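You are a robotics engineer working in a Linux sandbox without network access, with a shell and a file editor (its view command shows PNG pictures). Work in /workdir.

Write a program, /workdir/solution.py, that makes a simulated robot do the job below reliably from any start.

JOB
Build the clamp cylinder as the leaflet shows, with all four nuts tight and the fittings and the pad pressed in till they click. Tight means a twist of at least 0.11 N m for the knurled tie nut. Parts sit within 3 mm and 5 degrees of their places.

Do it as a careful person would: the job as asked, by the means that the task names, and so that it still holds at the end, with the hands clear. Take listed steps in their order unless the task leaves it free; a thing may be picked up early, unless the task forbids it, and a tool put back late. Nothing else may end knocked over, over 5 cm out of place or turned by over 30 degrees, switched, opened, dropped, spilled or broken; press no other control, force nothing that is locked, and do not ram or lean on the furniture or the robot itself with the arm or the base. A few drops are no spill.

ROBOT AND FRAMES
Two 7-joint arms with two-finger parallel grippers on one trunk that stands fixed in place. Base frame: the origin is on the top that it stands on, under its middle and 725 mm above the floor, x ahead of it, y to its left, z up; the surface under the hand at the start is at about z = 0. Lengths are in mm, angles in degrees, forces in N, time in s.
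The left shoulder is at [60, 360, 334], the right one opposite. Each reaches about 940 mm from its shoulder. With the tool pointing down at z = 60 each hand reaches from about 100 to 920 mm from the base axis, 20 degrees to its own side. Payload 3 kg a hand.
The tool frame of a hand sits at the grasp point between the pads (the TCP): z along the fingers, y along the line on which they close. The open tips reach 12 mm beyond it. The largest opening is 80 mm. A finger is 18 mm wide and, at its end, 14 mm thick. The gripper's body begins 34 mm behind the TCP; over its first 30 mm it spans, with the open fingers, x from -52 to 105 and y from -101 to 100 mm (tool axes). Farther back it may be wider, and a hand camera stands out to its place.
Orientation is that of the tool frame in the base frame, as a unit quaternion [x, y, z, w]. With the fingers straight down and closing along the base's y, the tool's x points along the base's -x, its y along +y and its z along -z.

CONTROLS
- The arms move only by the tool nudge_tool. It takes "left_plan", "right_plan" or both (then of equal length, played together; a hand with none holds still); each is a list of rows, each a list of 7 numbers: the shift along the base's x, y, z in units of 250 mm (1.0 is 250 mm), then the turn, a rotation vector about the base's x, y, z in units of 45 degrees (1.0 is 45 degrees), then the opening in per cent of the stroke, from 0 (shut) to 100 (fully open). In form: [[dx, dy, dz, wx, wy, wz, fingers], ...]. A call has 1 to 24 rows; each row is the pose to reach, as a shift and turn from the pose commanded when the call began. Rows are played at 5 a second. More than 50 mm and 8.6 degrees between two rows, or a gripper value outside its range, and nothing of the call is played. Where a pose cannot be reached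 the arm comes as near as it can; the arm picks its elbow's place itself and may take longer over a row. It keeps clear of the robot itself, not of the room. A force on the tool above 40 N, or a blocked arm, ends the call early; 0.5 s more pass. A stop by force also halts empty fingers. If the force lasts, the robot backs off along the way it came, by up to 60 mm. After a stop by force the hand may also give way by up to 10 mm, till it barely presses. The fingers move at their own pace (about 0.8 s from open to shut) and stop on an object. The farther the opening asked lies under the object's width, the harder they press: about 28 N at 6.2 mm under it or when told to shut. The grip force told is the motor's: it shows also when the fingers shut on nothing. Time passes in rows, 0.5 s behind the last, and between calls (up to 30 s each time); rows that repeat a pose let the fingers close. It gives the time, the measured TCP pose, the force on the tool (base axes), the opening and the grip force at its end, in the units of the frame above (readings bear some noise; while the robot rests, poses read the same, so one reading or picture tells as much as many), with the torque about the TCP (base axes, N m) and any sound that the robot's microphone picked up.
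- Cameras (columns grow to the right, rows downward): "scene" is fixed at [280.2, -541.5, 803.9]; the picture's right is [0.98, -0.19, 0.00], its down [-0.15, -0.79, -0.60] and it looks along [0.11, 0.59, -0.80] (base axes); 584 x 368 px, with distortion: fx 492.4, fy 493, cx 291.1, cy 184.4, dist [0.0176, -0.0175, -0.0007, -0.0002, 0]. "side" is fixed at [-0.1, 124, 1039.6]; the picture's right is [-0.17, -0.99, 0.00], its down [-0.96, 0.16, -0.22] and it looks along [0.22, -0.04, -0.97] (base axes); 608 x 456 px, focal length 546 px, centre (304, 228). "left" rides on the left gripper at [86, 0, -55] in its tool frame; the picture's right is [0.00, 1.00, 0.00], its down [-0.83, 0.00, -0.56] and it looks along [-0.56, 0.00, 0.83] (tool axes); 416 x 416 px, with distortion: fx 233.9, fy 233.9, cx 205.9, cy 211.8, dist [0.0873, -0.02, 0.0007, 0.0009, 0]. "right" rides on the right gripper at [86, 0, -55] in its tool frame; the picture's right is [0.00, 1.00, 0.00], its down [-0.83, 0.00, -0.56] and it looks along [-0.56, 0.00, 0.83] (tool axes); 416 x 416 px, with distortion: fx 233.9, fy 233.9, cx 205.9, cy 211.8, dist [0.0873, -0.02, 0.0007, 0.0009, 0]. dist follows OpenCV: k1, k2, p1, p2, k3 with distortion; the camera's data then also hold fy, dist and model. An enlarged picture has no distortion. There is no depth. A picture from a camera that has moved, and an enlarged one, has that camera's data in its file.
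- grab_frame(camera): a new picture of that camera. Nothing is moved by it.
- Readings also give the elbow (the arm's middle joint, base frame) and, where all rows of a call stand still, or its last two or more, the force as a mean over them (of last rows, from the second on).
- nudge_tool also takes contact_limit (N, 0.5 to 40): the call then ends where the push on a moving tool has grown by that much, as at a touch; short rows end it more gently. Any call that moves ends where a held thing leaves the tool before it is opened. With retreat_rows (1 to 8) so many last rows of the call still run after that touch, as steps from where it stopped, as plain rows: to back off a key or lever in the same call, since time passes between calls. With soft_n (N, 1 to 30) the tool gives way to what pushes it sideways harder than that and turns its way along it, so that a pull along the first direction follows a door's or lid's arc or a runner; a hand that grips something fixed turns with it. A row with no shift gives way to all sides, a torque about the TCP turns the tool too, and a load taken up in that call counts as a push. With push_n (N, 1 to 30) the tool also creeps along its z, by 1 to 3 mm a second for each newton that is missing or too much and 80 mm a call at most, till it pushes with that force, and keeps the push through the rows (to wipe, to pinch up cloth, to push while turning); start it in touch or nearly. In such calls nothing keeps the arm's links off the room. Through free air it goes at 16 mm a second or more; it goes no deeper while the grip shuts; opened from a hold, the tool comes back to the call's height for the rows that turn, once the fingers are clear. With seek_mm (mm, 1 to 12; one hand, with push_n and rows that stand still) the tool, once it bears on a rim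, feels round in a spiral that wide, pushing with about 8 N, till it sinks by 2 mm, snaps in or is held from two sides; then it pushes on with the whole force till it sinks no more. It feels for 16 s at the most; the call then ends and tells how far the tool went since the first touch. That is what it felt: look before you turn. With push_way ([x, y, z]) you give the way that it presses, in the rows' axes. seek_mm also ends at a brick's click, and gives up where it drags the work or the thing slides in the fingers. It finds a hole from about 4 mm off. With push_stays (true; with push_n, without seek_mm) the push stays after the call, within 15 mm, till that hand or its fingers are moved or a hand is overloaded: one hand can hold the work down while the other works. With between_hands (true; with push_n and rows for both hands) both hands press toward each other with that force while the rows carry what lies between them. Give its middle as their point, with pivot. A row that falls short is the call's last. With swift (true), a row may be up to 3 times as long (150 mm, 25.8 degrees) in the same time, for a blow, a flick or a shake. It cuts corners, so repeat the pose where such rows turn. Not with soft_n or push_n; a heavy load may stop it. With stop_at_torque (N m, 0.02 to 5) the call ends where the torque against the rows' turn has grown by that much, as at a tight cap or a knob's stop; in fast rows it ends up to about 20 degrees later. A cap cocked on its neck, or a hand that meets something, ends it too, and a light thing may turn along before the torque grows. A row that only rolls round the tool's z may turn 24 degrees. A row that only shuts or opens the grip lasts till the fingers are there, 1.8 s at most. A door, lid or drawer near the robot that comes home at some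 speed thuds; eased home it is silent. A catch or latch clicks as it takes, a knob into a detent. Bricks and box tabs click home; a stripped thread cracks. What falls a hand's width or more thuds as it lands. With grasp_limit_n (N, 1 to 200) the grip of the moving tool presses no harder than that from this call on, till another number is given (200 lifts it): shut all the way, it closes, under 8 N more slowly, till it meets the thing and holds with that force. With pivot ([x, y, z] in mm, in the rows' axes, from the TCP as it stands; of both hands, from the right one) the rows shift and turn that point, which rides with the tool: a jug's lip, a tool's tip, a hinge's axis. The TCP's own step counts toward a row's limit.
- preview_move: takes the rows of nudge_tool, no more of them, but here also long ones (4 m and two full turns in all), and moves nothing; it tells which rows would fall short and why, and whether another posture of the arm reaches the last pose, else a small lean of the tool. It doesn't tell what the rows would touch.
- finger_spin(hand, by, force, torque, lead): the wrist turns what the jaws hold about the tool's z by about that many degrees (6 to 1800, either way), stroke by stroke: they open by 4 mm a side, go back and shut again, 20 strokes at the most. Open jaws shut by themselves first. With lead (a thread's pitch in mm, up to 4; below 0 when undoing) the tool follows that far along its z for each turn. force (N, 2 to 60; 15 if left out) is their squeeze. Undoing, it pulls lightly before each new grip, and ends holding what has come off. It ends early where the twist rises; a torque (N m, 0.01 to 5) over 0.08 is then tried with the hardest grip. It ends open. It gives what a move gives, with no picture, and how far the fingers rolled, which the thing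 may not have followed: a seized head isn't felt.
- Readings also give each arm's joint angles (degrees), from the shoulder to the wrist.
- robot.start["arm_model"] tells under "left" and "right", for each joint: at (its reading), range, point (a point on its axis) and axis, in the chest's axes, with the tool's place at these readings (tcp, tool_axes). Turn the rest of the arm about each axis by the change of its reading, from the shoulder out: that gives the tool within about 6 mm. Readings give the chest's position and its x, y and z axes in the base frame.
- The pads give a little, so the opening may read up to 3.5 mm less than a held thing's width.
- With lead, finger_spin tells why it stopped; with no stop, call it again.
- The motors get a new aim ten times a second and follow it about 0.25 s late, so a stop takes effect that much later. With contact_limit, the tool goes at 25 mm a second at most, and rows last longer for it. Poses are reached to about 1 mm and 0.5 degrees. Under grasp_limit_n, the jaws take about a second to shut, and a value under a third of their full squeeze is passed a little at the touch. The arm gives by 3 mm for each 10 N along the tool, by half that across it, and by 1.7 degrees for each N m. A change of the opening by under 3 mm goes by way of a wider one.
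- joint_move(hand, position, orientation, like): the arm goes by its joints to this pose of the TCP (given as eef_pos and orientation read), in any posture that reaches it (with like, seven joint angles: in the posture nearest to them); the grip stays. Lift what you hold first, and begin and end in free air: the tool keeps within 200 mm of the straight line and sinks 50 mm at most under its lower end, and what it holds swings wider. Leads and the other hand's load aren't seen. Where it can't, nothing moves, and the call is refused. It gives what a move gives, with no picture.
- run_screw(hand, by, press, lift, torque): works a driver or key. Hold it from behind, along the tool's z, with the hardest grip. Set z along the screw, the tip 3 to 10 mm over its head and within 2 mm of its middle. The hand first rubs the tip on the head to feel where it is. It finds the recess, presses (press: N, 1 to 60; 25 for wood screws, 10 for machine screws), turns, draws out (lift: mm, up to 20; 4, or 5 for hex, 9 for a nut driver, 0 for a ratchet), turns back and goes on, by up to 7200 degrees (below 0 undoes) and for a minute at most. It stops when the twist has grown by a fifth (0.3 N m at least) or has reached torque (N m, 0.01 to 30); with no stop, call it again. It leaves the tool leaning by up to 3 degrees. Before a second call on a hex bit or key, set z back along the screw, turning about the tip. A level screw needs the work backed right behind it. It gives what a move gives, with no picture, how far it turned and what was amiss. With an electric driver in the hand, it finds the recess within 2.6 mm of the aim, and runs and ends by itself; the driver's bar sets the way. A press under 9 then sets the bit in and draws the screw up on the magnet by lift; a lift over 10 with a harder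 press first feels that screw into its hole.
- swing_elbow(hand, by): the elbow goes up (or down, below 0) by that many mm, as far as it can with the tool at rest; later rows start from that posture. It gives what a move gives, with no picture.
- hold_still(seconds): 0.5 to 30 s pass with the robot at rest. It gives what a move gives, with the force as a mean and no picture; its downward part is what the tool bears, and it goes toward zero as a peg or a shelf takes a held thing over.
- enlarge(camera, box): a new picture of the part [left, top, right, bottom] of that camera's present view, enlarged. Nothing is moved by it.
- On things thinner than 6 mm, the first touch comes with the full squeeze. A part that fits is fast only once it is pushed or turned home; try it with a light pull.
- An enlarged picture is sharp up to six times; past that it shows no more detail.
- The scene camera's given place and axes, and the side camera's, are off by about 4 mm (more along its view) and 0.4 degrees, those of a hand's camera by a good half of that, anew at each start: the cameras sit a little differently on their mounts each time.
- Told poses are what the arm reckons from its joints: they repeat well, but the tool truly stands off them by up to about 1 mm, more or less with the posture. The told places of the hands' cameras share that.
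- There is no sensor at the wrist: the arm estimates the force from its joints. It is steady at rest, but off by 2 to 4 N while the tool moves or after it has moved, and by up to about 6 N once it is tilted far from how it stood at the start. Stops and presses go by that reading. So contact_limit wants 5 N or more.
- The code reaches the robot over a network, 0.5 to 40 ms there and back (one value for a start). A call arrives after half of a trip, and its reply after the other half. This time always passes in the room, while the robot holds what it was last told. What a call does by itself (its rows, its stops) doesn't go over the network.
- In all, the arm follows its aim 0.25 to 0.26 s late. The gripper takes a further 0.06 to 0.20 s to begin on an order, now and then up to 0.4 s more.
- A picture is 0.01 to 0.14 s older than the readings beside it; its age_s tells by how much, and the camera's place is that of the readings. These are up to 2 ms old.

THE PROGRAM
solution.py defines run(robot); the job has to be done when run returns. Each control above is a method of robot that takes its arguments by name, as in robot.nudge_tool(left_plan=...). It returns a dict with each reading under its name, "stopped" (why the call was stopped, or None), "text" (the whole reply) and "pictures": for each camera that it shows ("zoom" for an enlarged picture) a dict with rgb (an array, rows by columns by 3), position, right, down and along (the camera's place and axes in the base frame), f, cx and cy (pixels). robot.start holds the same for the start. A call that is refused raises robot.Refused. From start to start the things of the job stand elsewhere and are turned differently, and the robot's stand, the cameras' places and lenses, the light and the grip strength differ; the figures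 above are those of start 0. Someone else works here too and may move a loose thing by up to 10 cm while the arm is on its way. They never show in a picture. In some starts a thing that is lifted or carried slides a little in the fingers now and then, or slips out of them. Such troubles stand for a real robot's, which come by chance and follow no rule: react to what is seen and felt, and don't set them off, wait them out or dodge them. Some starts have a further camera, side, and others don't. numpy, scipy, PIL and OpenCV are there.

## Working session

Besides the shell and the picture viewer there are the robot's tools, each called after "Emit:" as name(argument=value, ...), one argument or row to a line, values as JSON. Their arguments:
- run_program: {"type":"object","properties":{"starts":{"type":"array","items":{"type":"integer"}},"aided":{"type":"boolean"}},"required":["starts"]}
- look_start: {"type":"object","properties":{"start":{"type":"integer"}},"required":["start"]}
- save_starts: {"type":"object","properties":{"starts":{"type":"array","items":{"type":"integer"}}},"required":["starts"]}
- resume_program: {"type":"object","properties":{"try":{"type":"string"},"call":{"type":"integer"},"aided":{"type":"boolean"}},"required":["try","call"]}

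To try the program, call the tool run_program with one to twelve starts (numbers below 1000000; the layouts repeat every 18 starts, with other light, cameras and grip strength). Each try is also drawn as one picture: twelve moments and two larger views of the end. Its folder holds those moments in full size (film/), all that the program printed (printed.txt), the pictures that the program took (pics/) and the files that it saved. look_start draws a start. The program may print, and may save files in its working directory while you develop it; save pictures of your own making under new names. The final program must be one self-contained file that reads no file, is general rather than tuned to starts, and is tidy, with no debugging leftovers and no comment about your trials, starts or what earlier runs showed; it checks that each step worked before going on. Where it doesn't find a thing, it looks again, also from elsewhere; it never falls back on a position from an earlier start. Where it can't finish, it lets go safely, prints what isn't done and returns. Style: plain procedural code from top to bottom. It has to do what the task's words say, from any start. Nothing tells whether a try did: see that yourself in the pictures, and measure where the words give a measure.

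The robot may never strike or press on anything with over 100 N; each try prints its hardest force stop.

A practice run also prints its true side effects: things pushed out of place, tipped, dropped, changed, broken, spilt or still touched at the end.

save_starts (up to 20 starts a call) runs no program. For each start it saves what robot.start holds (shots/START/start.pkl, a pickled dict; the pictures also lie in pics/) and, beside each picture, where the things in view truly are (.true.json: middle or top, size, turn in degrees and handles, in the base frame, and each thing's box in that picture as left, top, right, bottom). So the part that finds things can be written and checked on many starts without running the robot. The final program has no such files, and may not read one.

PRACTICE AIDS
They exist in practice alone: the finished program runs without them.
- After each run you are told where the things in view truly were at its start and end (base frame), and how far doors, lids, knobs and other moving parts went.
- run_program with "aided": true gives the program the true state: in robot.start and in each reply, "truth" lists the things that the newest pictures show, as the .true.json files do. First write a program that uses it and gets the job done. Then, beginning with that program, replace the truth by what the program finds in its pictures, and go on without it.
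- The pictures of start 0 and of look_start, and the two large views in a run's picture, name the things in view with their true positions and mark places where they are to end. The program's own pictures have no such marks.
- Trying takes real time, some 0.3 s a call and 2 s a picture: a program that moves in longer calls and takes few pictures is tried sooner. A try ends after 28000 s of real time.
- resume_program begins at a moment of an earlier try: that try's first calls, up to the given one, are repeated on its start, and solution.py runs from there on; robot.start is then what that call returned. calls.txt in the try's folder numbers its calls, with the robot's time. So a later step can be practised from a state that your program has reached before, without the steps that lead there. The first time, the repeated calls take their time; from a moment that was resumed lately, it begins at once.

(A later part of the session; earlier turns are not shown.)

Emit:
run_program(
  starts=[126,127,128,129,130,131,132,140],
)

```text
start 126: the program ran to its end; ended at 1435 s after 894 calls; force stops 0; side effects: none; picture: runs/040_start126/film.png
truly, at the start (base frame, mm): cylinder foot middle [329.0, 106.0, 60.0], turned 33.0 degrees; barrel gasket middle [209.0, 270.0, 14.0], turned -68.0 degrees; cylinder barrel middle [237.0, 374.0, 30.0], turned 56.0 degrees; piston middle [342.0, 418.0, 50.0], turned -70.0 degrees; buffer ring middle [174.0, 27.0, 5.0], turned -60.0 degrees; cylinder head middle [260.0, -141.0, 10.0], turned 5.0 degrees; rod bush middle [189.0, -208.0, 11.0], turned 133.0 degrees; knurled tie nut middle [348.0, -183.0, 7.0], turned 98.0 degrees; knurled tie nut middle [154.0, 115.0, 7.0], turned -101.0 degrees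; knurled tie nut middle [209.0, 80.0, 7.0], turned -123.0 degrees; knurled tie nut middle [364.0, -246.0, 7.0], turned 89.0 degrees; red air fitting middle [357.0, 268.0, 16.0], turned -72.0 degrees; blue air fitting middle [342.0, -48.0, 16.0], turned -55.0 degrees; pressure pad middle [377.0, 224.0, 9.0], turned -92.0 degrees; cylinder leaflet middle [542.0, 274.0, 133.0], turned -89.0 degrees; fitting block middle [395.0, -100.0, 10.0], turned -90.0 degrees
truly, at the end (base frame, mm): cylinder foot middle [330.0, 106.0, 60.0], turned 31.0 degrees; barrel gasket middle [330.0, 106.0, 32.0], turned -16.0 degrees; cylinder barrel middle [330.0, 106.0, 64.0], turned 108.0 degrees; piston middle [330.0, 105.0, 90.0], turned -178.0 degrees; buffer ring middle [330.0, 105.0, 61.0], turned -120.0 degrees; cylinder head middle [343.0, 114.0, 100.0], turned 31.0 degrees; rod bush middle [330.0, 106.0, 109.0], turned -4.0 degrees; knurled tie nut middle [301.0, 113.0, 117.0], turned 9.0 degrees; knurled tie nut middle [323.0, 77.0, 117.0], turned -61.0 degrees; knurled tie nut middle [337.0, 135.0, 117.0], turned -123.0 degrees; knurled tie nut middle [359.0, 99.0, 117.0], turned 139.0 degrees; red air fitting middle [287.0, 80.0, 36.0], turned 6.0 degrees; blue air fitting middle [372.0, 131.0, 115.0], turned -4.0 degrees; pressure pad middle [330.0, 105.0, 139.0], turned -110.0 degrees; cylinder leaflet middle [542.0, 274.0, 133.0], turned -89.0 degrees
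 -150]  
1424.8     fit locate_foot v438 0.67 [ 0.   0.1  0.2  0.   0.  -0.1]
1424.8   fit_in_views ('[330.5 104.6  -1.6] h31 l0', array([-0.2, -0.1, -0.1,  0. ,  0. ,  0. ])) (0.1s)
1424.8     fit shows_on_foot v439 0.49 [0.8 0.6 0.7 0.  0.  0. ]
1424.8   is_seated True (2.3s)
1424.8   route 29 (0.1s)
1430.8    #892 r nudge 24  [517.6, -494.8, 278.3] F [0.2, -0.5, -1.5] w 37.9 0.0 [  7  -8 -23 136  -3  52 -45]  
1432.8    #893 r nudge 6  [429.8, -631.2, 300.9] F [0.7, 0.0, 0.1] w 37.9 0.0 [ -3 -15 -32 137  -9  55 -13]  
1434.6    #894 r joint 0  [429.8, -631.7, 301.0] F [-0.1, -1.0, 1.3] w 37.9 0.0 [ 36 -35 -66 135 -35  64   6]  
                                                                                                                                                                                                                                                                                                                                                                                                                                                                                                                                                                                                                                                                                                                                                                                                                                                                                                                                                                                                                                                                                                                                                                                                                                                                                                                                                                                                                                                                                                                                                            
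END t=1435 real=2347 built=13 ['84 barrel: the part is no longer where it was seen', '107 barrel: the part is no longer where it was seen', '249 barrel: the part is no longer where it was seen', '387 barrel: the part is no longer where it was seen', '401 barrel: the part is no longer where it was seen', '543 barrel: the part is no longer where it was seen']

start 127: the program ran to its end; ended at 915 s after 573 calls; force stops 0; side effects: none; picture: runs/040_start127/film.png
truly, at the start (base frame, mm): cylinder foot middle [401.0, 284.0, 60.0], turned 121.0 degrees; barrel gasket middle [224.0, 137.0, 14.0], turned -84.0 degrees; cylinder barrel middle [423.0, -37.0, 30.0], turned -60.0 degrees; piston middle [471.0, 43.0, 50.0], turned -172.0 degrees; buffer ring middle [150.0, 58.0, 5.0], turned 147.0 degrees; cylinder head middle [121.0, -121.0, 10.0], turned -53.0 degrees; rod bush middle [268.0, -318.0, 11.0], turned -105.0 degrees; knurled tie nut middle [275.0, -46.0, 7.0], turned 103.0 degrees; knurled tie nut middle [364.0, -80.0, 7.0], turned -118.0 degrees; knurled tie nut middle [330.0, -227.0, 7.0], turned -173.0 degrees; knurled tie nut middle [307.0, 18.0, 7.0], turned -65.0 degrees; red air fitting middle [278.0, -127.0, 16.0], turned -23.0 degrees; blue air fitting middle [290.0, -266.0, 16.0], turned 111.0 degrees; pressure pad middle [344.0, 110.0, 9.0], turned -113.0 degrees; cylinder leaflet middle [618.0, 163.0, 133.0], turned -88.0 degrees; fitting block middle [445.0, -250.0, 10.0], turned -90.0 degrees
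truly, at the end (base frame, mm): cylinder foot middle [401.0, 285.0, 60.0], turned 120.0 degrees; barrel gasket middle [401.0, 284.0, 32.0], turned -78.0 degrees; cylinder barrel middle [400.0, 285.0, 64.0], turned -39.0 degrees; piston middle [401.0, 285.0, 90.0], turned -122.0 degrees; buffer ring middle [401.0, 285.0, 61.0], turned 56.0 degrees; cylinder head middle [393.0, 298.0, 100.0], turned 119.0 degrees; rod bush middle [401.0, 285.0, 109.0], turned 89.0 degrees; knurled tie nut middle [393.0, 256.0, 117.0], turned 106.0 degrees; knurled tie nut middle [372.0, 292.0, 117.0], turned -79.0 degrees; knurled tie nut middle [409.0, 313.0, 117.0], turned 169.0 degrees; knurled tie nut middle [429.0, 277.0, 117.0], turned -32.0 degrees; red air fitting middle [426.0, 241.0, 36.0], turned -100.0 degrees; blue air fitting middle [377.0, 328.0, 115.0], turned -139.0 degrees; pressure pad middle [401.0, 285.0, 139.0], turned -115.0 degrees
 sank and bears again, or is held from two sides; the commanded pose is now t
 904.9   lower want 0.0 got 1.1 off [ 0.1 -0.6] (12.6s)
 906.3    #568 r nudge 1  [401.5, 284.3, 147.5] F [0.5, 0.5, 1.0] w 38.1 0.1 [ 59  43   3  81  -2  54 -55]  
 907.5    #569 r nudge 3  [401.8, 283.9, 192.3] F [-0.4, 0.1, -1.1] w 38.1 0.1 [ 59  40   3  80  -2  58 -55]  
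 907.5     fit locate_foot v246 0.60 [ 0.2  0.1  0.1  0.   0.  -0. ]
 907.5   fit_in_views ('[400.9 285.1  -0.9] h119 l0', array([ 0.,  0., -0.,  0.,  0., -0.])) (0.3s)
 907.5     fit shows_on_foot v247 0.43 [ 0.6 -1.   0.5  0.   0.  -0. ]
 907.5   is_seated True (3.8s)
 907.5   route 22 (0.3s)
 913.2    #572 r nudge 22  [428.7, -632.0, 300.2] F [0.3, 1.2, 0.0] w 38.1 0.1 [  6 -17 -41 137 -13  56 -11]  
 914.8    #573 r joint 0  [429.7, -631.9, 300.8] F [-0.2, 0.1, 1.7] w 38.1 0.1 [ 36 -35 -67 135 -35  65   6]  
                                                                                                                                                                                                                                                                                                                                                                                                                                                                                                                                                                                                                                                                                                                                                                                                                                                                                                                                                                                                                                                                                                                                                                                                                                                                                                                                                                                                                                                                                                                                                            
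END t=915 real=1662 built=13 ['207 bush: the part is no longer where it was seen', '534 nut: the hand was stopped on its way']

start 128: the program ran to its end; ended at 812 s after 530 calls; force stops 0; side effects: none; picture: runs/040_start128/film.png
truly, at the start (base frame, mm): cylinder foot middle [316.0, 116.0, 60.0], turned 2.0 degrees; barrel gasket middle [293.0, 240.0, 14.0], turned -111.0 degrees; cylinder barrel middle [451.0, 271.0, 30.0], turned -156.0 degrees; piston middle [141.0, 56.0, 50.0], turned -114.0 degrees; buffer ring middle [87.0, 224.0, 5.0], turned -178.0 degrees; cylinder head middle [216.0, -197.0, 10.0], turned 65.0 degrees; rod bush middle [522.0, -194.0, 11.0], turned 107.0 degrees; knurled tie nut middle [408.0, 35.0, 7.0], turned 157.0 degrees; knurled tie nut middle [400.0, -217.0, 7.0], turned -131.0 degrees; knurled tie nut middle [276.0, -77.0, 7.0], turned 108.0 degrees; knurled tie nut middle [181.0, -42.0, 7.0], turned 129.0 degrees; red air fitting middle [451.0, 85.0, 16.0], turned -117.0 degrees; blue air fitting middle [552.0, -59.0, 16.0], turned 142.0 degrees; pressure pad middle [354.0, 317.0, 9.0], turned -101.0 degrees; cylinder leaflet middle [610.0, 239.0, 133.0], turned -91.0 degrees; gasket rest middle [293.0, 240.0, 6.0], turned -111.0 degrees
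truly, at the end (base frame, mm): cylinder foot middle [319.0, 114.0, 60.0], turned -1.0 degrees; barrel gasket middle [318.0, 114.0, 32.0], turned -81.0 degrees; cylinder barrel middle [319.0, 114.0, 64.0], turned 165.0 degrees; piston middle [318.0, 114.0, 90.0], turned -129.0 degrees; buffer ring middle [318.0, 113.0, 61.0], turned -111.0 degrees; cylinder head middle [334.0, 114.0, 100.0], turned -1.0 degrees; rod bush middle [318.0, 114.0, 109.0], turned 90.0 degrees; knurled tie nut middle [339.0, 93.0, 117.0], turned 166.0 degrees; knurled tie nut middle [298.0, 135.0, 117.0], turned -142.0 degrees; knurled tie nut middle [340.0, 135.0, 117.0], turned 90.0 degrees; knurled tie nut middle [297.0, 93.0, 117.0], turned 125.0 degrees; red air fitting middle [269.0, 115.0, 36.0], turned 164.0 degrees; blue air fitting middle [368.0, 113.0, 115.0], turned -138.0 degrees; pressure pad middle [318.0, 114.0, 139.0], turned 162.0 degrees
525 r nudge 3 {'push_n': 9, 'seek_mm': 3} [315.5, 115.4, 146.9] F [0.1, -0.3, 1.5] w 24.5 41.1 [ 75  15 -13 129   5  35  60] snap row 3 (right hand): it sank and bears again, or is held from two sides; the commanded pose is now t
 804.9   lower want 0.0 got 1.3 off [-3.4  2.2] (31.9s)
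 806.0    #526 r nudge 1  [315.5, 115.4, 146.9] F [-0.3, 0.5, 0.7] w 38.3 0.1 [ 75  15 -13 129   5  35  60]  
 807.2    #527 r nudge 3  [315.4, 115.1, 192.3] F [0.6, 0.7, 0.2] w 38.3 0.0 [ 76  10 -14 128   2  41  61]  
 807.2     fit locate_foot v237 0.66 [-0.1  0.1  0.   0.   0.  -0. ]
 807.2   fit_in_views ('[319.1 113.7  -1.2] h-1 l0', array([ 0.3, -0. , -0.4,  0. ,  0. , -0. ])) (0.1s)
 807.2     fit shows_on_foot v238 0.51 [-1.7 -0.4  0.8  0.   0.  -0. ]
 807.2   is_seated True (2.9s)
 807.2   route 19 (0.1s)
 812.3    #530 r nudge 19  [429.0, -630.8, 300.1] F [0.0, 1.1, 1.1] w 38.3 0.1 [ 35 -33 -66 135 -33  64   4]  
                                                                                                                                                                                                                                                                                                                                                                                                                                                                                                                                                                                                                                                                                                                                                                                                                                                                                                                                                                                                                                                                                                                                                                                                                                                                                                                                                                                                                                                                                                                                                            
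END t=812 real=1539 built=13 ['733 pad: the part is no longer where it was seen']

start 129: the program ran to its end; ended at 954 s after 625 calls; force stops 0; side effects: none; picture: runs/040_start129/film.png
truly, at the start (base frame, mm): cylinder foot middle [343.0, 153.0, 60.0], turned -156.0 degrees; barrel gasket middle [247.0, 288.0, 14.0], turned -77.0 degrees; cylinder barrel middle [552.0, 86.0, 30.0], turned -66.0 degrees; piston middle [161.0, 214.0, 50.0], turned 146.0 degrees; buffer ring middle [409.0, 308.0, 5.0], turned 145.0 degrees; cylinder head middle [174.0, -84.0, 10.0], turned -123.0 degrees; rod bush middle [139.0, 105.0, 11.0], turned -134.0 degrees; knurled tie nut middle [368.0, -43.0, 7.0], turned -78.0 degrees; knurled tie nut middle [466.0, 96.0, 7.0], turned 133.0 degrees; knurled tie nut middle [169.0, -200.0, 7.0], turned 40.0 degrees; knurled tie nut middle [187.0, 115.0, 7.0], turned -176.0 degrees; red air fitting middle [225.0, 65.0, 16.0], turned -150.0 degrees; blue air fitting middle [516.0, -75.0, 16.0], turned -130.0 degrees; pressure pad middle [194.0, 388.0, 9.0], turned -83.0 degrees; cylinder leaflet middle [616.0, 393.0, 133.0], turned -93.0 degrees; fitting block middle [445.0, -50.0, 10.0], turned -90.0 degrees
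truly, at the end (base frame, mm): cylinder foot middle [342.0, 148.0, 60.0], turned -159.0 degrees; barrel gasket middle [342.0, 148.0, 32.0], turned -60.0 degrees; cylinder barrel middle [343.0, 147.0, 64.0], turned -67.0 degrees; piston middle [343.0, 147.0, 90.0], turned 29.0 degrees; buffer ring middle [343.0, 146.0, 61.0], turned 95.0 degrees; cylinder head middle [328.0, 142.0, 100.0], turned -159.0 degrees; rod bush middle [343.0, 147.0, 109.0], turned 16.0 degrees; knurled tie nut middle [330.0, 121.0, 117.0], turned -73.0 degrees; knurled tie nut middle [369.0, 136.0, 117.0], turned 146.0 degrees; knurled tie nut middle [315.0, 160.0, 117.0], turned -8.0 degrees; knurled tie nut middle [354.0, 175.0, 117.0], turned 94.0 degrees; red air fitting middle [389.0, 166.0, 36.0], turned -47.0 degrees; blue air fitting middle [296.0, 130.0, 115.0], turned -128.0 degrees; pressure pad middle [343.0, 147.0, 139.0], turned -61.0 degrees; cylinder leaflet middle [616.0, 393.0, 133.0], turned -93.0 degrees
5   24   69 -139]  
 945.4     fit locate_foot v292 0.59 [ 0.6 -0.2  0.2  0.   0.   0.2]
 945.4   fit_in_views ('[342.5 147.   -0.8] h-159 l0', array([-0.3,  0. , -0.2,  0. ,  0. , -0. ])) (0.2s)
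 945.4     fit shows_on_foot v293 0.59 [ 1.4 -0.4  0.4  0.   0.  -0. ]
 945.4   is_seated True (3.1s)
 945.4   route 25 (0.2s)
 951.8    #623 r nudge 24  [471.1, -583.8, 291.9] F [-0.2, -0.4, -1.5] w 37.5 0.0 [ 16 -13 -44 135  -8  56 -22]  
 952.9    #624 r nudge 3  [429.5, -631.7, 299.9] F [1.0, 0.1, -0.8] w 37.5 0.0 [  8 -17 -43 137 -14  56 -10]  
 954.4    #625 r joint 0  [429.7, -631.8, 300.3] F [0.3, -0.8, 0.9] w 37.5 0.0 [ 36 -35 -66 135 -35  64   6]  
                                                                                                                                                                                                                                                                                                                                                                                                                                                                                                                                                                                                                                                                                                                                                                                                                                                                                                                                                                                                                                                                                                                                                                                                                                                                                                                                                                                                                                                                                                                                                            
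END t=954 real=1731 built=13 ['75 gasket: SLIDE [-0.4 -0.3  1.4 -0.  -0.8  0. ]', '87 barrel: the part is no longer where it was seen', '133 piston: the foot is no longer where it was seen', '176 piston: the foot is no longer where it was seen', '210 piston: the hand was stopped on its way', '338 head: the part lies the other way round']

start 130: the program ran to its end; ended at 1007 s after 591 calls; force stops 0; side effects: none; picture: runs/040_start130/film.png
truly, at the start (base frame, mm): cylinder foot middle [308.0, 385.0, 60.0], turned -27.0 degrees; barrel gasket middle [209.0, 172.0, 14.0], turned -100.0 degrees; cylinder barrel middle [315.0, 144.0, 30.0], turned 160.0 degrees; piston middle [257.0, -66.0, 50.0], turned -91.0 degrees; buffer ring middle [99.0, 240.0, 5.0], turned -178.0 degrees; cylinder head middle [333.0, -298.0, 10.0], turned -137.0 degrees; rod bush middle [521.0, -169.0, 11.0], turned -157.0 degrees; knurled tie nut middle [501.0, -117.0, 7.0], turned 62.0 degrees; knurled tie nut middle [342.0, -23.0, 7.0], turned 134.0 degrees; knurled tie nut middle [241.0, -254.0, 7.0], turned 13.0 degrees; knurled tie nut middle [270.0, -219.0, 7.0], turned -66.0 degrees; red air fitting middle [97.0, -28.0, 16.0], turned 149.0 degrees; blue air fitting middle [446.0, 61.0, 16.0], turned -14.0 degrees; pressure pad middle [166.0, 8.0, 9.0], turned -54.0 degrees; cylinder leaflet middle [573.0, 287.0, 133.0], turned -92.0 degrees; fitting block middle [395.0, -150.0, 10.0], turned -90.0 degrees
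truly, at the end (base frame, mm): cylinder foot middle [321.0, 341.0, 60.0], turned -53.0 degrees; barrel gasket middle [320.0, 341.0, 32.0], turned -74.0 degrees; cylinder barrel middle [321.0, 342.0, 64.0], turned 118.0 degrees; piston middle [321.0, 342.0, 90.0], turned -125.0 degrees; cylinder head middle [331.0, 329.0, 100.0], turned -53.0 degrees; rod bush middle [322.0, 342.0, 109.0], turned 98.0 degrees; knurled tie nut middle [325.0, 371.0, 117.0], turned 81.0 degrees; knurled tie nut middle [350.0, 337.0, 117.0], turned 172.0 degrees; knurled tie nut middle [291.0, 345.0, 117.0], turned -24.0 degrees; knurled tie nut middle [317.0, 312.0, 117.0], turned 106.0 degrees; blue air fitting middle [351.0, 302.0, 115.0], turned 67.0 degrees; pressure pad middle [321.0, 342.0, 139.0], turned -128.0 degrees; cylinder leaflet middle [573.0, 287.0, 133.0], turned -92.0 degrees
72 20 62 77]  
 996.3   line_up [320.  342.9 129. ] h-23 l0 (13.8s)
 998.0    #586 r nudge 6 {'contact_limit': 6} [322.6, 341.9, 148.2] F [1.7, -1.7, 2.6] w 24.8 26.8 [59 49  8 72 20 60 77] snap 
 998.0   lower want 0.0 got 0.6 off [ 0.7 -0.2] (3.2s)
 999.5    #587 r nudge 1  [321.8, 341.9, 147.2] F [1.9, -1.7, 0.5] w 37.6 0.0 [59 49  8 72 20 60 77]  
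1000.6    #588 r nudge 3  [322.0, 341.4, 192.4] F [1.9, -0.9, -0.1] w 37.6 0.0 [58 46  8 72 19 64 78]  
1000.6     fit locate_foot v224 0.66 [-0.   0.3  0.4  0.   0.   0. ]
1000.6   fit_in_views ('[320.5 342.7  -0.9] h-53 l0', array([ 0.2, -0. , -0.3,  0. ,  0. ,  0. ])) (0.1s)
1000.6     fit shows_on_foot v225 0.37 [-0.2 -0.4  0.2  0.   0.  -0. ]
1000.6   is_seated True (2.7s)
1000.6   route 24 (0.1s)
1006.9    #591 r nudge 24  [429.6, -631.2, 300.3] F [1.4, -1.8, 0.3] w 37.6 0.0 [ 13 -19 -47 137 -16  57  -8]  
                                                                                                                                                                                                                                                                                                                                                                                                                                                                                                                                                                                                                                                                                                                                                                                                                                                                                                                                                                                                                                                                                                                                                                                                                                                                                                                                                                                                                                                                                                                                                            
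END t=1007 real=1862 built=13 ['A nut is down on the head and turned with the hardest grip, but its twist could not be felt.']

start 131: the program ran to its end; ended at 979 s after 606 calls; force stops 0; side effects: none; picture: runs/040_start131/film.png
truly, at the start (base frame, mm): cylinder foot middle [308.0, -37.0, 60.0], turned -129.0 degrees; barrel gasket middle [314.0, 160.0, 14.0], turned -62.0 degrees; cylinder barrel middle [302.0, 330.0, 30.0], turned -80.0 degrees; piston middle [131.0, 22.0, 50.0], turned -86.0 degrees; buffer ring middle [432.0, 313.0, 5.0], turned 153.0 degrees; cylinder head middle [59.0, -131.0, 10.0], turned 153.0 degrees; rod bush middle [581.0, -153.0, 11.0], turned -113.0 degrees; knurled tie nut middle [421.0, -92.0, 7.0], turned 105.0 degrees; knurled tie nut middle [436.0, -139.0, 7.0], turned -42.0 degrees; knurled tie nut middle [228.0, -187.0, 7.0], turned 175.0 degrees; knurled tie nut middle [162.0, -68.0, 7.0], turned 72.0 degrees; red air fitting middle [370.0, -174.0, 16.0], turned -126.0 degrees; blue air fitting middle [241.0, -153.0, 16.0], turned -6.0 degrees; pressure pad middle [434.0, 227.0, 9.0], turned 161.0 degrees; cylinder leaflet middle [609.0, 214.0, 133.0], turned -88.0 degrees; fitting block middle [445.0, -250.0, 10.0], turned -90.0 degrees
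truly, at the end (base frame, mm): cylinder foot middle [306.0, -37.0, 60.0], turned -132.0 degrees; barrel gasket middle [306.0, -36.0, 32.0], turned -54.0 degrees; cylinder barrel middle [306.0, -36.0, 64.0], turned -170.0 degrees; piston middle [306.0, -36.0, 90.0], turned -74.0 degrees; buffer ring middle [306.0, -36.0, 61.0], turned 67.0 degrees; cylinder head middle [295.0, -49.0, 100.0], turned -132.0 degrees; rod bush middle [306.0, -36.0, 109.0], turned -166.0 degrees; knurled tie nut middle [276.0, -38.0, 117.0], turned 150.0 degrees; knurled tie nut middle [335.0, -35.0, 117.0], turned -127.0 degrees; knurled tie nut middle [304.0, -7.0, 117.0], turned 145.0 degrees; knurled tie nut middle [307.0, -66.0, 117.0], turned -6.0 degrees; red air fitting middle [339.0, 1.0, 36.0], turned -99.0 degrees; blue air fitting middle [273.0, -74.0, 115.0], turned -68.0 degrees; pressure pad middle [306.0, -36.0, 139.0], turned 109.0 degrees
4, 3.3] w 24.7 23.8 [ 45   5  12 143  -2  31 -31] snap 
 970.5   lower want 0.0 got 0.3 off [-0.2  0.2] (7.4s)
 971.4    #601 l nudge 1  [306.2, -36.6, 145.9] F [-0.5, -0.6, -0.6] w 37.7 0.1 [ 45   5  12 143  -2  30 -32]  
 972.5    #602 l nudge 3  [306.3, -36.2, 191.1] F [-0.2, 0.1, -1.8] w 37.7 0.0 [ 45   0  13 143   0  37 -34]  
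 972.5     fit locate_foot v255 0.63 [-0.  -0.1 -0.4  0.   0.   0.1]
 972.5   fit_in_views ('[305.8 -36.3  -0.8] h-132 l0', array([ 0. , -0.1, -0. ,  0. ,  0. , -0. ])) (0.2s)
 972.5     fit shows_on_foot v256 0.55 [-0.1  0.7  0.3  0.   0.   0. ]
 972.5   is_seated True (3.1s)
 972.5   route 17 (0.1s)
 977.4    #605 l nudge 17  [429.2, 631.5, 299.9] F [-0.1, -1.3, -0.6] w 37.7 0.1 [-11 -14 -24 137  -6  55 -15]  
 979.4    #606 l joint 0  [429.5, 631.1, 300.3] F [-0.9, -0.7, 0.1] w 37.7 0.0 [ 36 -35 -67 135 -35  65   6]  
                                                                                                                                                                                                                                                                                                                                                                                                                                                                                                                                                                                                                                                                                                                                                                                                                                                                                                                                                                                                                                                                                                                                                                                                                                                                                                                                                                                                                                                                                                                                                            
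END t=979 real=1806 built=13 ['174 buffer ring: the part is no longer where it was seen', '222 head: the fingers do not get to the part']

start 132: the program ran to its end; ended at 876 s after 544 calls; force stops 0; side effects: none; picture: runs/040_start132/film.png
truly, at the start (base frame, mm): cylinder foot middle [194.0, 62.0, 60.0], turned -176.0 degrees; barrel gasket middle [222.0, 220.0, 14.0], turned -128.0 degrees; cylinder barrel middle [93.0, 155.0, 30.0], turned 106.0 degrees; piston middle [467.0, 220.0, 50.0], turned 88.0 degrees; buffer ring middle [407.0, 363.0, 5.0], turned 118.0 degrees; cylinder head middle [100.0, -195.0, 10.0], turned 139.0 degrees; rod bush middle [311.0, -150.0, 11.0], turned -91.0 degrees; knurled tie nut middle [355.0, -46.0, 7.0], turned -3.0 degrees; knurled tie nut middle [532.0, -112.0, 7.0], turned -99.0 degrees; knurled tie nut middle [217.0, -171.0, 7.0], turned -105.0 degrees; knurled tie nut middle [234.0, -96.0, 7.0], turned 94.0 degrees; red air fitting middle [550.0, -48.0, 16.0], turned -10.0 degrees; blue air fitting middle [368.0, 203.0, 16.0], turned 25.0 degrees; pressure pad middle [439.0, 34.0, 9.0], turned 38.0 degrees; cylinder leaflet middle [629.0, 250.0, 133.0], turned -90.0 degrees; fitting block middle [445.0, -150.0, 10.0], turned -90.0 degrees
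truly, at the end (base frame, mm): cylinder foot middle [195.0, 61.0, 60.0], turned -176.0 degrees; barrel gasket middle [196.0, 62.0, 32.0], turned -105.0 degrees; cylinder barrel middle [195.0, 61.0, 64.0], turned 117.0 degrees; piston middle [195.0, 62.0, 90.0], turned 112.0 degrees; buffer ring middle [195.0, 62.0, 61.0], turned 171.0 degrees; cylinder head middle [180.0, 60.0, 100.0], turned -177.0 degrees; rod bush middle [196.0, 61.0, 109.0], turned 180.0 degrees; knurled tie nut middle [215.0, 83.0, 117.0], turned 2.0 degrees; knurled tie nut middle [173.0, 81.0, 117.0], turned -109.0 degrees; knurled tie nut middle [176.0, 39.0, 117.0], turned 130.0 degrees; knurled tie nut middle [218.0, 41.0, 117.0], turned -30.0 degrees; red air fitting middle [245.0, 64.0, 36.0], turned 53.0 degrees; blue air fitting middle [146.0, 58.0, 115.0], turned 69.0 degrees; pressure pad middle [195.0, 62.0, 139.0], turned 82.0 degrees
 59   5  13 139  -2  46   0]  
 867.0    #538 r nudge 2 {'contact_limit': 6} [195.2, 61.3, 147.1] F [-0.3, -2.0, 4.4] w 25.0 24.8 [ 59   6  13 139  -2  45   0] snap 
 867.0   lower want 0.0 got 0.8 off [ 0.1 -0.4] (9.5s)
 868.4    #539 r nudge 1  [195.1, 61.1, 147.0] F [0.5, -1.0, 1.0] w 38.0 0.1 [ 59   6  13 140  -2  45   0]  
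 869.5    #540 r nudge 3  [194.9, 61.7, 189.9] F [-0.3, -1.2, 0.3] w 38.0 0.0 [ 58   0  13 138   0  52   0]  
 869.5     fit locate_foot v227 0.68 [-0.5 -0.3  0.4  0.   0.   0. ]
 869.5   fit_in_views ('[194.7  60.3  -0.6] h-176 l0', array([ 0.1,  0.1, -0.2,  0. ,  0. ,  0. ])) (0.1s)
 869.5     fit shows_on_foot v228 0.49 [-1.   0.3  0.4  0.   0.   0. ]
 869.5   is_seated True (3.2s)
 869.5   route 18 (0.1s)
 874.5    #543 r nudge 18  [428.8, -631.5, 300.9] F [-1.4, 0.2, 0.3] w 38.0 0.1 [  3 -16 -38 137 -12  56 -12]  
 876.1    #544 r joint 0  [429.1, -631.6, 301.0] F [-0.3, -1.8, 0.0] w 38.0 0.1 [ 36 -35 -66 135 -35  65   6]  
                                                                                                                                                                                                                                                                                                                                                                                                                                                                                                                                                                                                                                                                                                                                                                                                                                                                                                                                                                                                                                                                                                                                                                                                                                                                                                                                                                                                                                                                                                                                                            
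END t=876 real=1687 built=13 []

start 140: the program ran to its end; ended at 872 s after 562 calls; force stops 0; side effects: none; picture: runs/040_start140/film.png
truly, at the start (base frame, mm): cylinder foot middle [312.0, 285.0, 60.0], turned 3.0 degrees; barrel gasket middle [303.0, 394.0, 14.0], turned -121.0 degrees; cylinder barrel middle [380.0, 556.0, 30.0], turned -177.0 degrees; piston middle [318.0, 170.0, 50.0], turned 75.0 degrees; buffer ring middle [167.0, 315.0, 5.0], turned -43.0 degrees; cylinder head middle [100.0, 121.0, 10.0], turned 140.0 degrees; rod bush middle [459.0, 180.0, 11.0], turned 16.0 degrees; knurled tie nut middle [281.0, 85.0, 7.0], turned 76.0 degrees; knurled tie nut middle [490.0, -92.0, 7.0], turned 163.0 degrees; knurled tie nut middle [294.0, -85.0, 7.0], turned 80.0 degrees; knurled tie nut middle [290.0, 16.0, 7.0], turned -168.0 degrees; red air fitting middle [102.0, 199.0, 16.0], turned -162.0 degrees; blue air fitting middle [173.0, 234.0, 16.0], turned 129.0 degrees; pressure pad middle [400.0, 414.0, 9.0], turned -32.0 degrees; fitting block middle [445.0, 50.0, 10.0], turned -90.0 degrees; cylinder leaflet middle [623.0, 393.0, 133.0], turned -89.0 degrees
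truly, at the end (base frame, mm): cylinder foot middle [383.0, 275.0, 60.0], turned -24.0 degrees; barrel gasket middle [382.0, 275.0, 32.0], turned -115.0 degrees; cylinder barrel middle [382.0, 275.0, 64.0], turned 132.0 degrees; piston middle [383.0, 275.0, 90.0], turned 100.0 degrees; buffer ring middle [383.0, 275.0, 61.0], turned -45.0 degrees; cylinder head middle [398.0, 269.0, 100.0], turned -24.0 degrees; rod bush middle [382.0, 275.0, 109.0], turned -168.0 degrees; knurled tie nut middle [355.0, 264.0, 117.0], turned 17.0 degrees; knurled tie nut middle [372.0, 303.0, 117.0], turned -169.0 degrees; knurled tie nut middle [393.0, 247.0, 117.0], turned 123.0 degrees; knurled tie nut middle [410.0, 285.0, 117.0], turned 102.0 degrees; blue air fitting middle [428.0, 255.0, 115.0], turned 105.0 degrees; pressure pad middle [383.0, 275.0, 139.0], turned -88.0 degrees; cylinder leaflet middle [623.0, 393.0, 133.0], turned -89.0 degrees; gasket rest middle [303.0, 394.0, 6.0], turned -121.0 degrees
 li
 864.3   lower want 0.0 got 0.5 off [ 0.1 -0.7] (4.5s)
 865.2    #557 l nudge 1  [382.2, 274.9, 147.2] F [-1.5, -0.2, -0.3] w 37.4 0.0 [ 15 -10   0 160  -3  41  -6]  
 866.3    #558 l nudge 3  [382.0, 275.0, 191.8] F [0.2, -0.3, -1.2] w 37.4 0.0 [ 15 -17   0 158  -2  50  -6]  
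 866.3     fit locate_foot v236 0.61 [ 0.1  0.1 -0.3  0.   0.   0.4]
 866.3   fit_in_views ('[382.2 274.6  -1. ] h-24 l0', array([ 0.1,  0. , -0.2,  0. ,  0. , -0. ])) (0.2s)
 866.3     fit shows_on_foot v237 0.34 [-0.7  0.1  0.3  0.   0.   0. ]
 866.3   is_seated True (3.2s)
 866.3   route 9 (0.1s)
 869.6    #561 l nudge 9  [429.0, 631.2, 301.0] F [0.4, 0.4, -0.8] w 37.4 0.0 [-10 -14 -24 137  -6  55 -15]  
 871.6    #562 l joint 0  [429.8, 631.8, 300.1] F [-0.6, 0.6, 0.0] w 37.4 0.1 [ 36 -35 -67 135 -35  64   6]  
                                                                                                                                                                                                                                                                                                                                                                                                                                                                                                                                                                                                                                                                                                                                                                                                                                                                                                                                                                                                                                                                                                                                                                                                                                                                                                                                                                                                                                                                                                                                                            
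END t=872 real=1657 built=13 ['194 buffer ring: SLIDE [ 4.8 -0.2 -3.  -0.  23.7  0. ]', '194 buffer ring: the part has tipped in the fingers', '265 bush: the part is no longer where it was seen']
```

```bash
cd /workdir; cat lg.sh ev.sh; ./lg.sh 040_start126 60 135 | cut -c1-200 | head -80
```

```text
#!/bin/bash
# lg.sh run from to [pattern to drop]
awk -v a=$2 -v b=$3 '$1+0>=a && $1+0<=b' runs/$1/printed.txt | grep -vE "route|fit locate|${4:-zzzz}" | sed -E 's/\[ *-?[0-9]+( +-?[0-9]+){6}\]//; s/array//; s/\(0\.0s\)//; s/the force on the tool changed by as much.*/CONTACT/; s/contact_limit/cl/; s/ \((left|right) hand\)//' | tr -s ' ' | cut -c1-170
#!/bin/bash
# ev.sh run: steps and events
for d in runs/$1*; do echo "== $d"; grep -E "=====|!!|Not done|could not|not parked" $d/printed.txt | awk '/=====/{printf "%d:%s ",$1,substr($4,1,4);next} {printf "\n   %s\n",substr($0,1,130)}' | grep -v '^$' | head -${2:-14}; done
 60.6 #46 r nudge 2 [213.4, 267.5, 23.2] F [-0.6, -2.1, -0.6] w 48.8 2.5 
 60.6 forget gasket 
 60.6 fit check_grip v35 0.88 [ 0.5 -0.1 1.2 -0. -0.1 -0. ]
 61.8 #48 r nudge 3 [213.2, 268.0, 52.9] F [-0.5, -0.9, -0.8] w 48.8 2.0 
 61.8 vantage_near (([0., 0.]), np.float64(0.84)) 
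 64.7 #49 r nudge 11 [330.1, 105.4, 180.4] F [-0.3, -0.2, -0.6] w 48.8 2.3 
 64.7 fit_in_views ('[329.3 105.3 -1.4] h33 l0', ([-0.1, 0.1, -0.7, 0. , 0. , -0. ])) 
 64.7 fit check_grip v37 0.88 [-0. 0. -0. 0. 0.6 0. ]
 66.3 #52 r nudge 4 [333.1, 108.0, 136.9] F [-0.6, -2.1, 1.0] w 48.8 2.4 
 66.3 fit_in_views ('[329.3 105.3 -1.4] h33 l0', ([0.1, 0.2, 0.2, 0. , 0. , 0. ])) 
 67.2 #54 r nudge 1 [332.2, 107.5, 133.8] F [1.1, -2.5, 0.4] w 48.8 2.5 
 67.2 line_up [329.3 105.3 28.6] h33 l0 (9.2s)
 70.8 #55 r nudge 15 {'cl': 6} [333.0, 107.0, 91.0] F [1.7, -2.8, 1.3] w 48.8 2.3 
 70.8 lower want 51.0 got 51.1 off [ 0.4 -0.3] (3.4s)
 71.7 #56 r nudge 1 [333.0, 107.0, 91.0] F [2.2, -3.5, 1.1] w 60.8 0.1 
 73.4 #57 r nudge 6 [333.1, 107.1, 170.3] F [-0.2, -2.8, 0.2] w 60.8 0.0 
 73.4 fit_in_views ('[329.3 105.2 -1.5] h33 l0', ([-0. , 0. , -0.4, 0. , 0. , 0. ])) (0.1s)
 73.4 fit shows_on_foot v40 0.87 [0.4 0.5 1.8 0. 0. 0. ]
 73.4 is_seated True (2.0s)
 73.4 add_part ========== barrel call 59 real 190
 73.4 plan_transfer ('right', 30, 'tilt 21', '[235.2 372.3 0. ] h-2 l0') (1.6s)
 79.6 #60 r nudge 19 [236.7, 372.2, 138.4] F [-0.6, -0.8, 0.2] w 57.8 0.0 
 81.6 #61 r joint 0 [236.9, 371.9, 139.1] F [0.8, -2.9, -2.1] w 57.8 0.1 
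 81.6 recognise v42 ['nut', 'pad'] [2] -> None (0.9s)
 81.6 fit close_in v43 0.49 [ 4.7 -0. 0. 0. 0. -0. ]
 81.6 fit_in_views ('[239.8 372.5 0. ] h158 l0', ([-0.1, 0.3, 0. , 0. , 0. , 0.1])) 
 84.2 #65 r nudge 5 [241.6, 371.8, 81.5] F [-0.3, -2.2, -1.7] w 57.8 0.0 
 84.2 fit close_in v44 0.33 [ 3.5 -2.5 0. 0. 0. -0.1]
 84.2 fit_in_views ('[242.9 370.1 0. ] h158 l0', ([-0.4, 0.2, 0. , 0. , 0. , -0. ])) 
 84.2 forget barrel 
 84.2 recognise v46 ['pad'] [0] -> None (0.4s)
 84.2 recognise v47 ['nut', 'pad'] [0] -> None (0.9s)
 84.2 recognise v48 ['nut', 'pad'] [0] -> None (1.0s)
 84.2 recognise v49 ['nut', 'pad'] [0, 2] -> None (2.7s)
 84.2 recognise v50 ['nut'] [2] -> None (0.4s)
 84.2 recognise v51 ['nut'] [0] -> None (0.6s)
 84.2 recognise v52 ['nut'] [0] -> None (0.5s)
 84.2 !! Setback in close_in: the part is no longer where it was seen
 91.0 #75 r nudge 3 [241.3, 371.4, 126.2] F [-1.4, -1.5, -0.7] w 57.8 0.0 
 91.0 add_part ========== barrel call 75 real 221
 91.0 look_over [242.9 370.1 0. ]
 92.3 #76 r nudge 3 [304.0, 334.4, 177.3] F [0.0, -1.3, -0.5] w 57.8 0.2 
 92.3 find_leaflet (0.0, False) 
 92.3 recognise v54 ['barrel', 'head'] [0] -> None (5.0s)
 92.3 recognise v55 ['barrel', 'head'] [0] -> ('barrel', 0.65, '[240.1 371.7 0. ] h-9 l0') (4.7s)
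 92.3 recognise v56 ['pad'] [0] -> None (0.7s)
 92.3 recognise v57 ['nut', 'pad'] [0] -> None (1.0s)
 92.3 plan_transfer ('right', 28, 'tilt 21', '[240.1 371.7 0. ] h-9 l0') (1.6s)
 103.5 #82 r nudge 4 [242.6, 371.0, 139.4] F [0.1, -1.0, 1.1] w 57.8 0.1 
 103.5 recognise v59 ['pad'] [0] -> None (0.4s)
 103.5 recognise v60 ['nut', 'pad'] [2] -> None (1.0s)
 103.5 fit close_in v61 0.36 [-0.8 0.9 0. 0. 0. -0.1]
 103.5 fit_in_views ('[239.9 372.6 0. ] h161 l0', ([0.7, 0. , 0. , 0. , 0. , 0.2])) 
 106.8 #87 r nudge 5 [242.0, 372.8, 81.2] F [-1.0, -0.3, 0.2] w 57.8 0.1 
 106.8 fit close_in v62 0.34 [ 2.6 -2.1 0. 0. 0. -0. ]
 106.8 fit_in_views ('[242.2 370.6 0. ] h161 l0', ([-0.3, 0.1, 0. , 0. , 0. , -0. ])) 
 106.8 forget barrel 
 106.8 recognise v64 ['pad'] [0] -> None (0.5s)
 106.8 recognise v65 ['nut', 'pad'] [0] -> None (1.2s)
 106.8 recognise v66 ['nut', 'pad'] [0, 2] -> None (1.9s)
 106.8 recognise v67 ['nut', 'pad'] [2] -> None (1.0s)
 106.8 recognise v68 ['nut', 'pad'] [0] -> None (0.9s)
 106.8 !! Setback in close_in: the part is no longer where it was seen
 113.6 #95 r nudge 3 [241.6, 372.1, 126.3] F [-0.7, -0.8, -0.4] w 57.8 0.0 
 113.6 add_part ========== barrel call 95 real 267
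 113.6 look_over [242.2 370.6 0. ]
 115.1 #96 r nudge 4 [304.4, 335.5, 177.1] F [0.1, -1.5, 0.5] w 57.8 0.0 
 115.1 find_leaflet (0.0, False) 
 115.1 recognise v70 ['barrel', 'head'] [0] -> ('barrel', 0.67, '[240.2 372.1 0. ] h9 l0') (1.6s)
 122.5 #99 r nudge 24 [428.9, -632.2, 300.5] F [0.5, -1.3, 0.3] w 57.8 0.0 
 125.3 #100 l joint 0 [429.7, 630.8, 300.4] F [-0.2, -0.1, 1.4] w 80.0 0.1 
 127.8 #101 l nudge 9 [470.1, 300.0, 390.1] F [0.1, 1.1, 0.7] w 80.0 0.1 
 127.8 find_leaflet (np.float32(0.51), '[439.8 268.4 0. ] h2 l56') (0.9s)
 127.8 forget red fitting 
 127.8 recognise v72 ['barrel'] [20] -> None (0.8s)
 127.8 recognise v73 ['barrel', 'head'] [0] -> None (4.1s)
```

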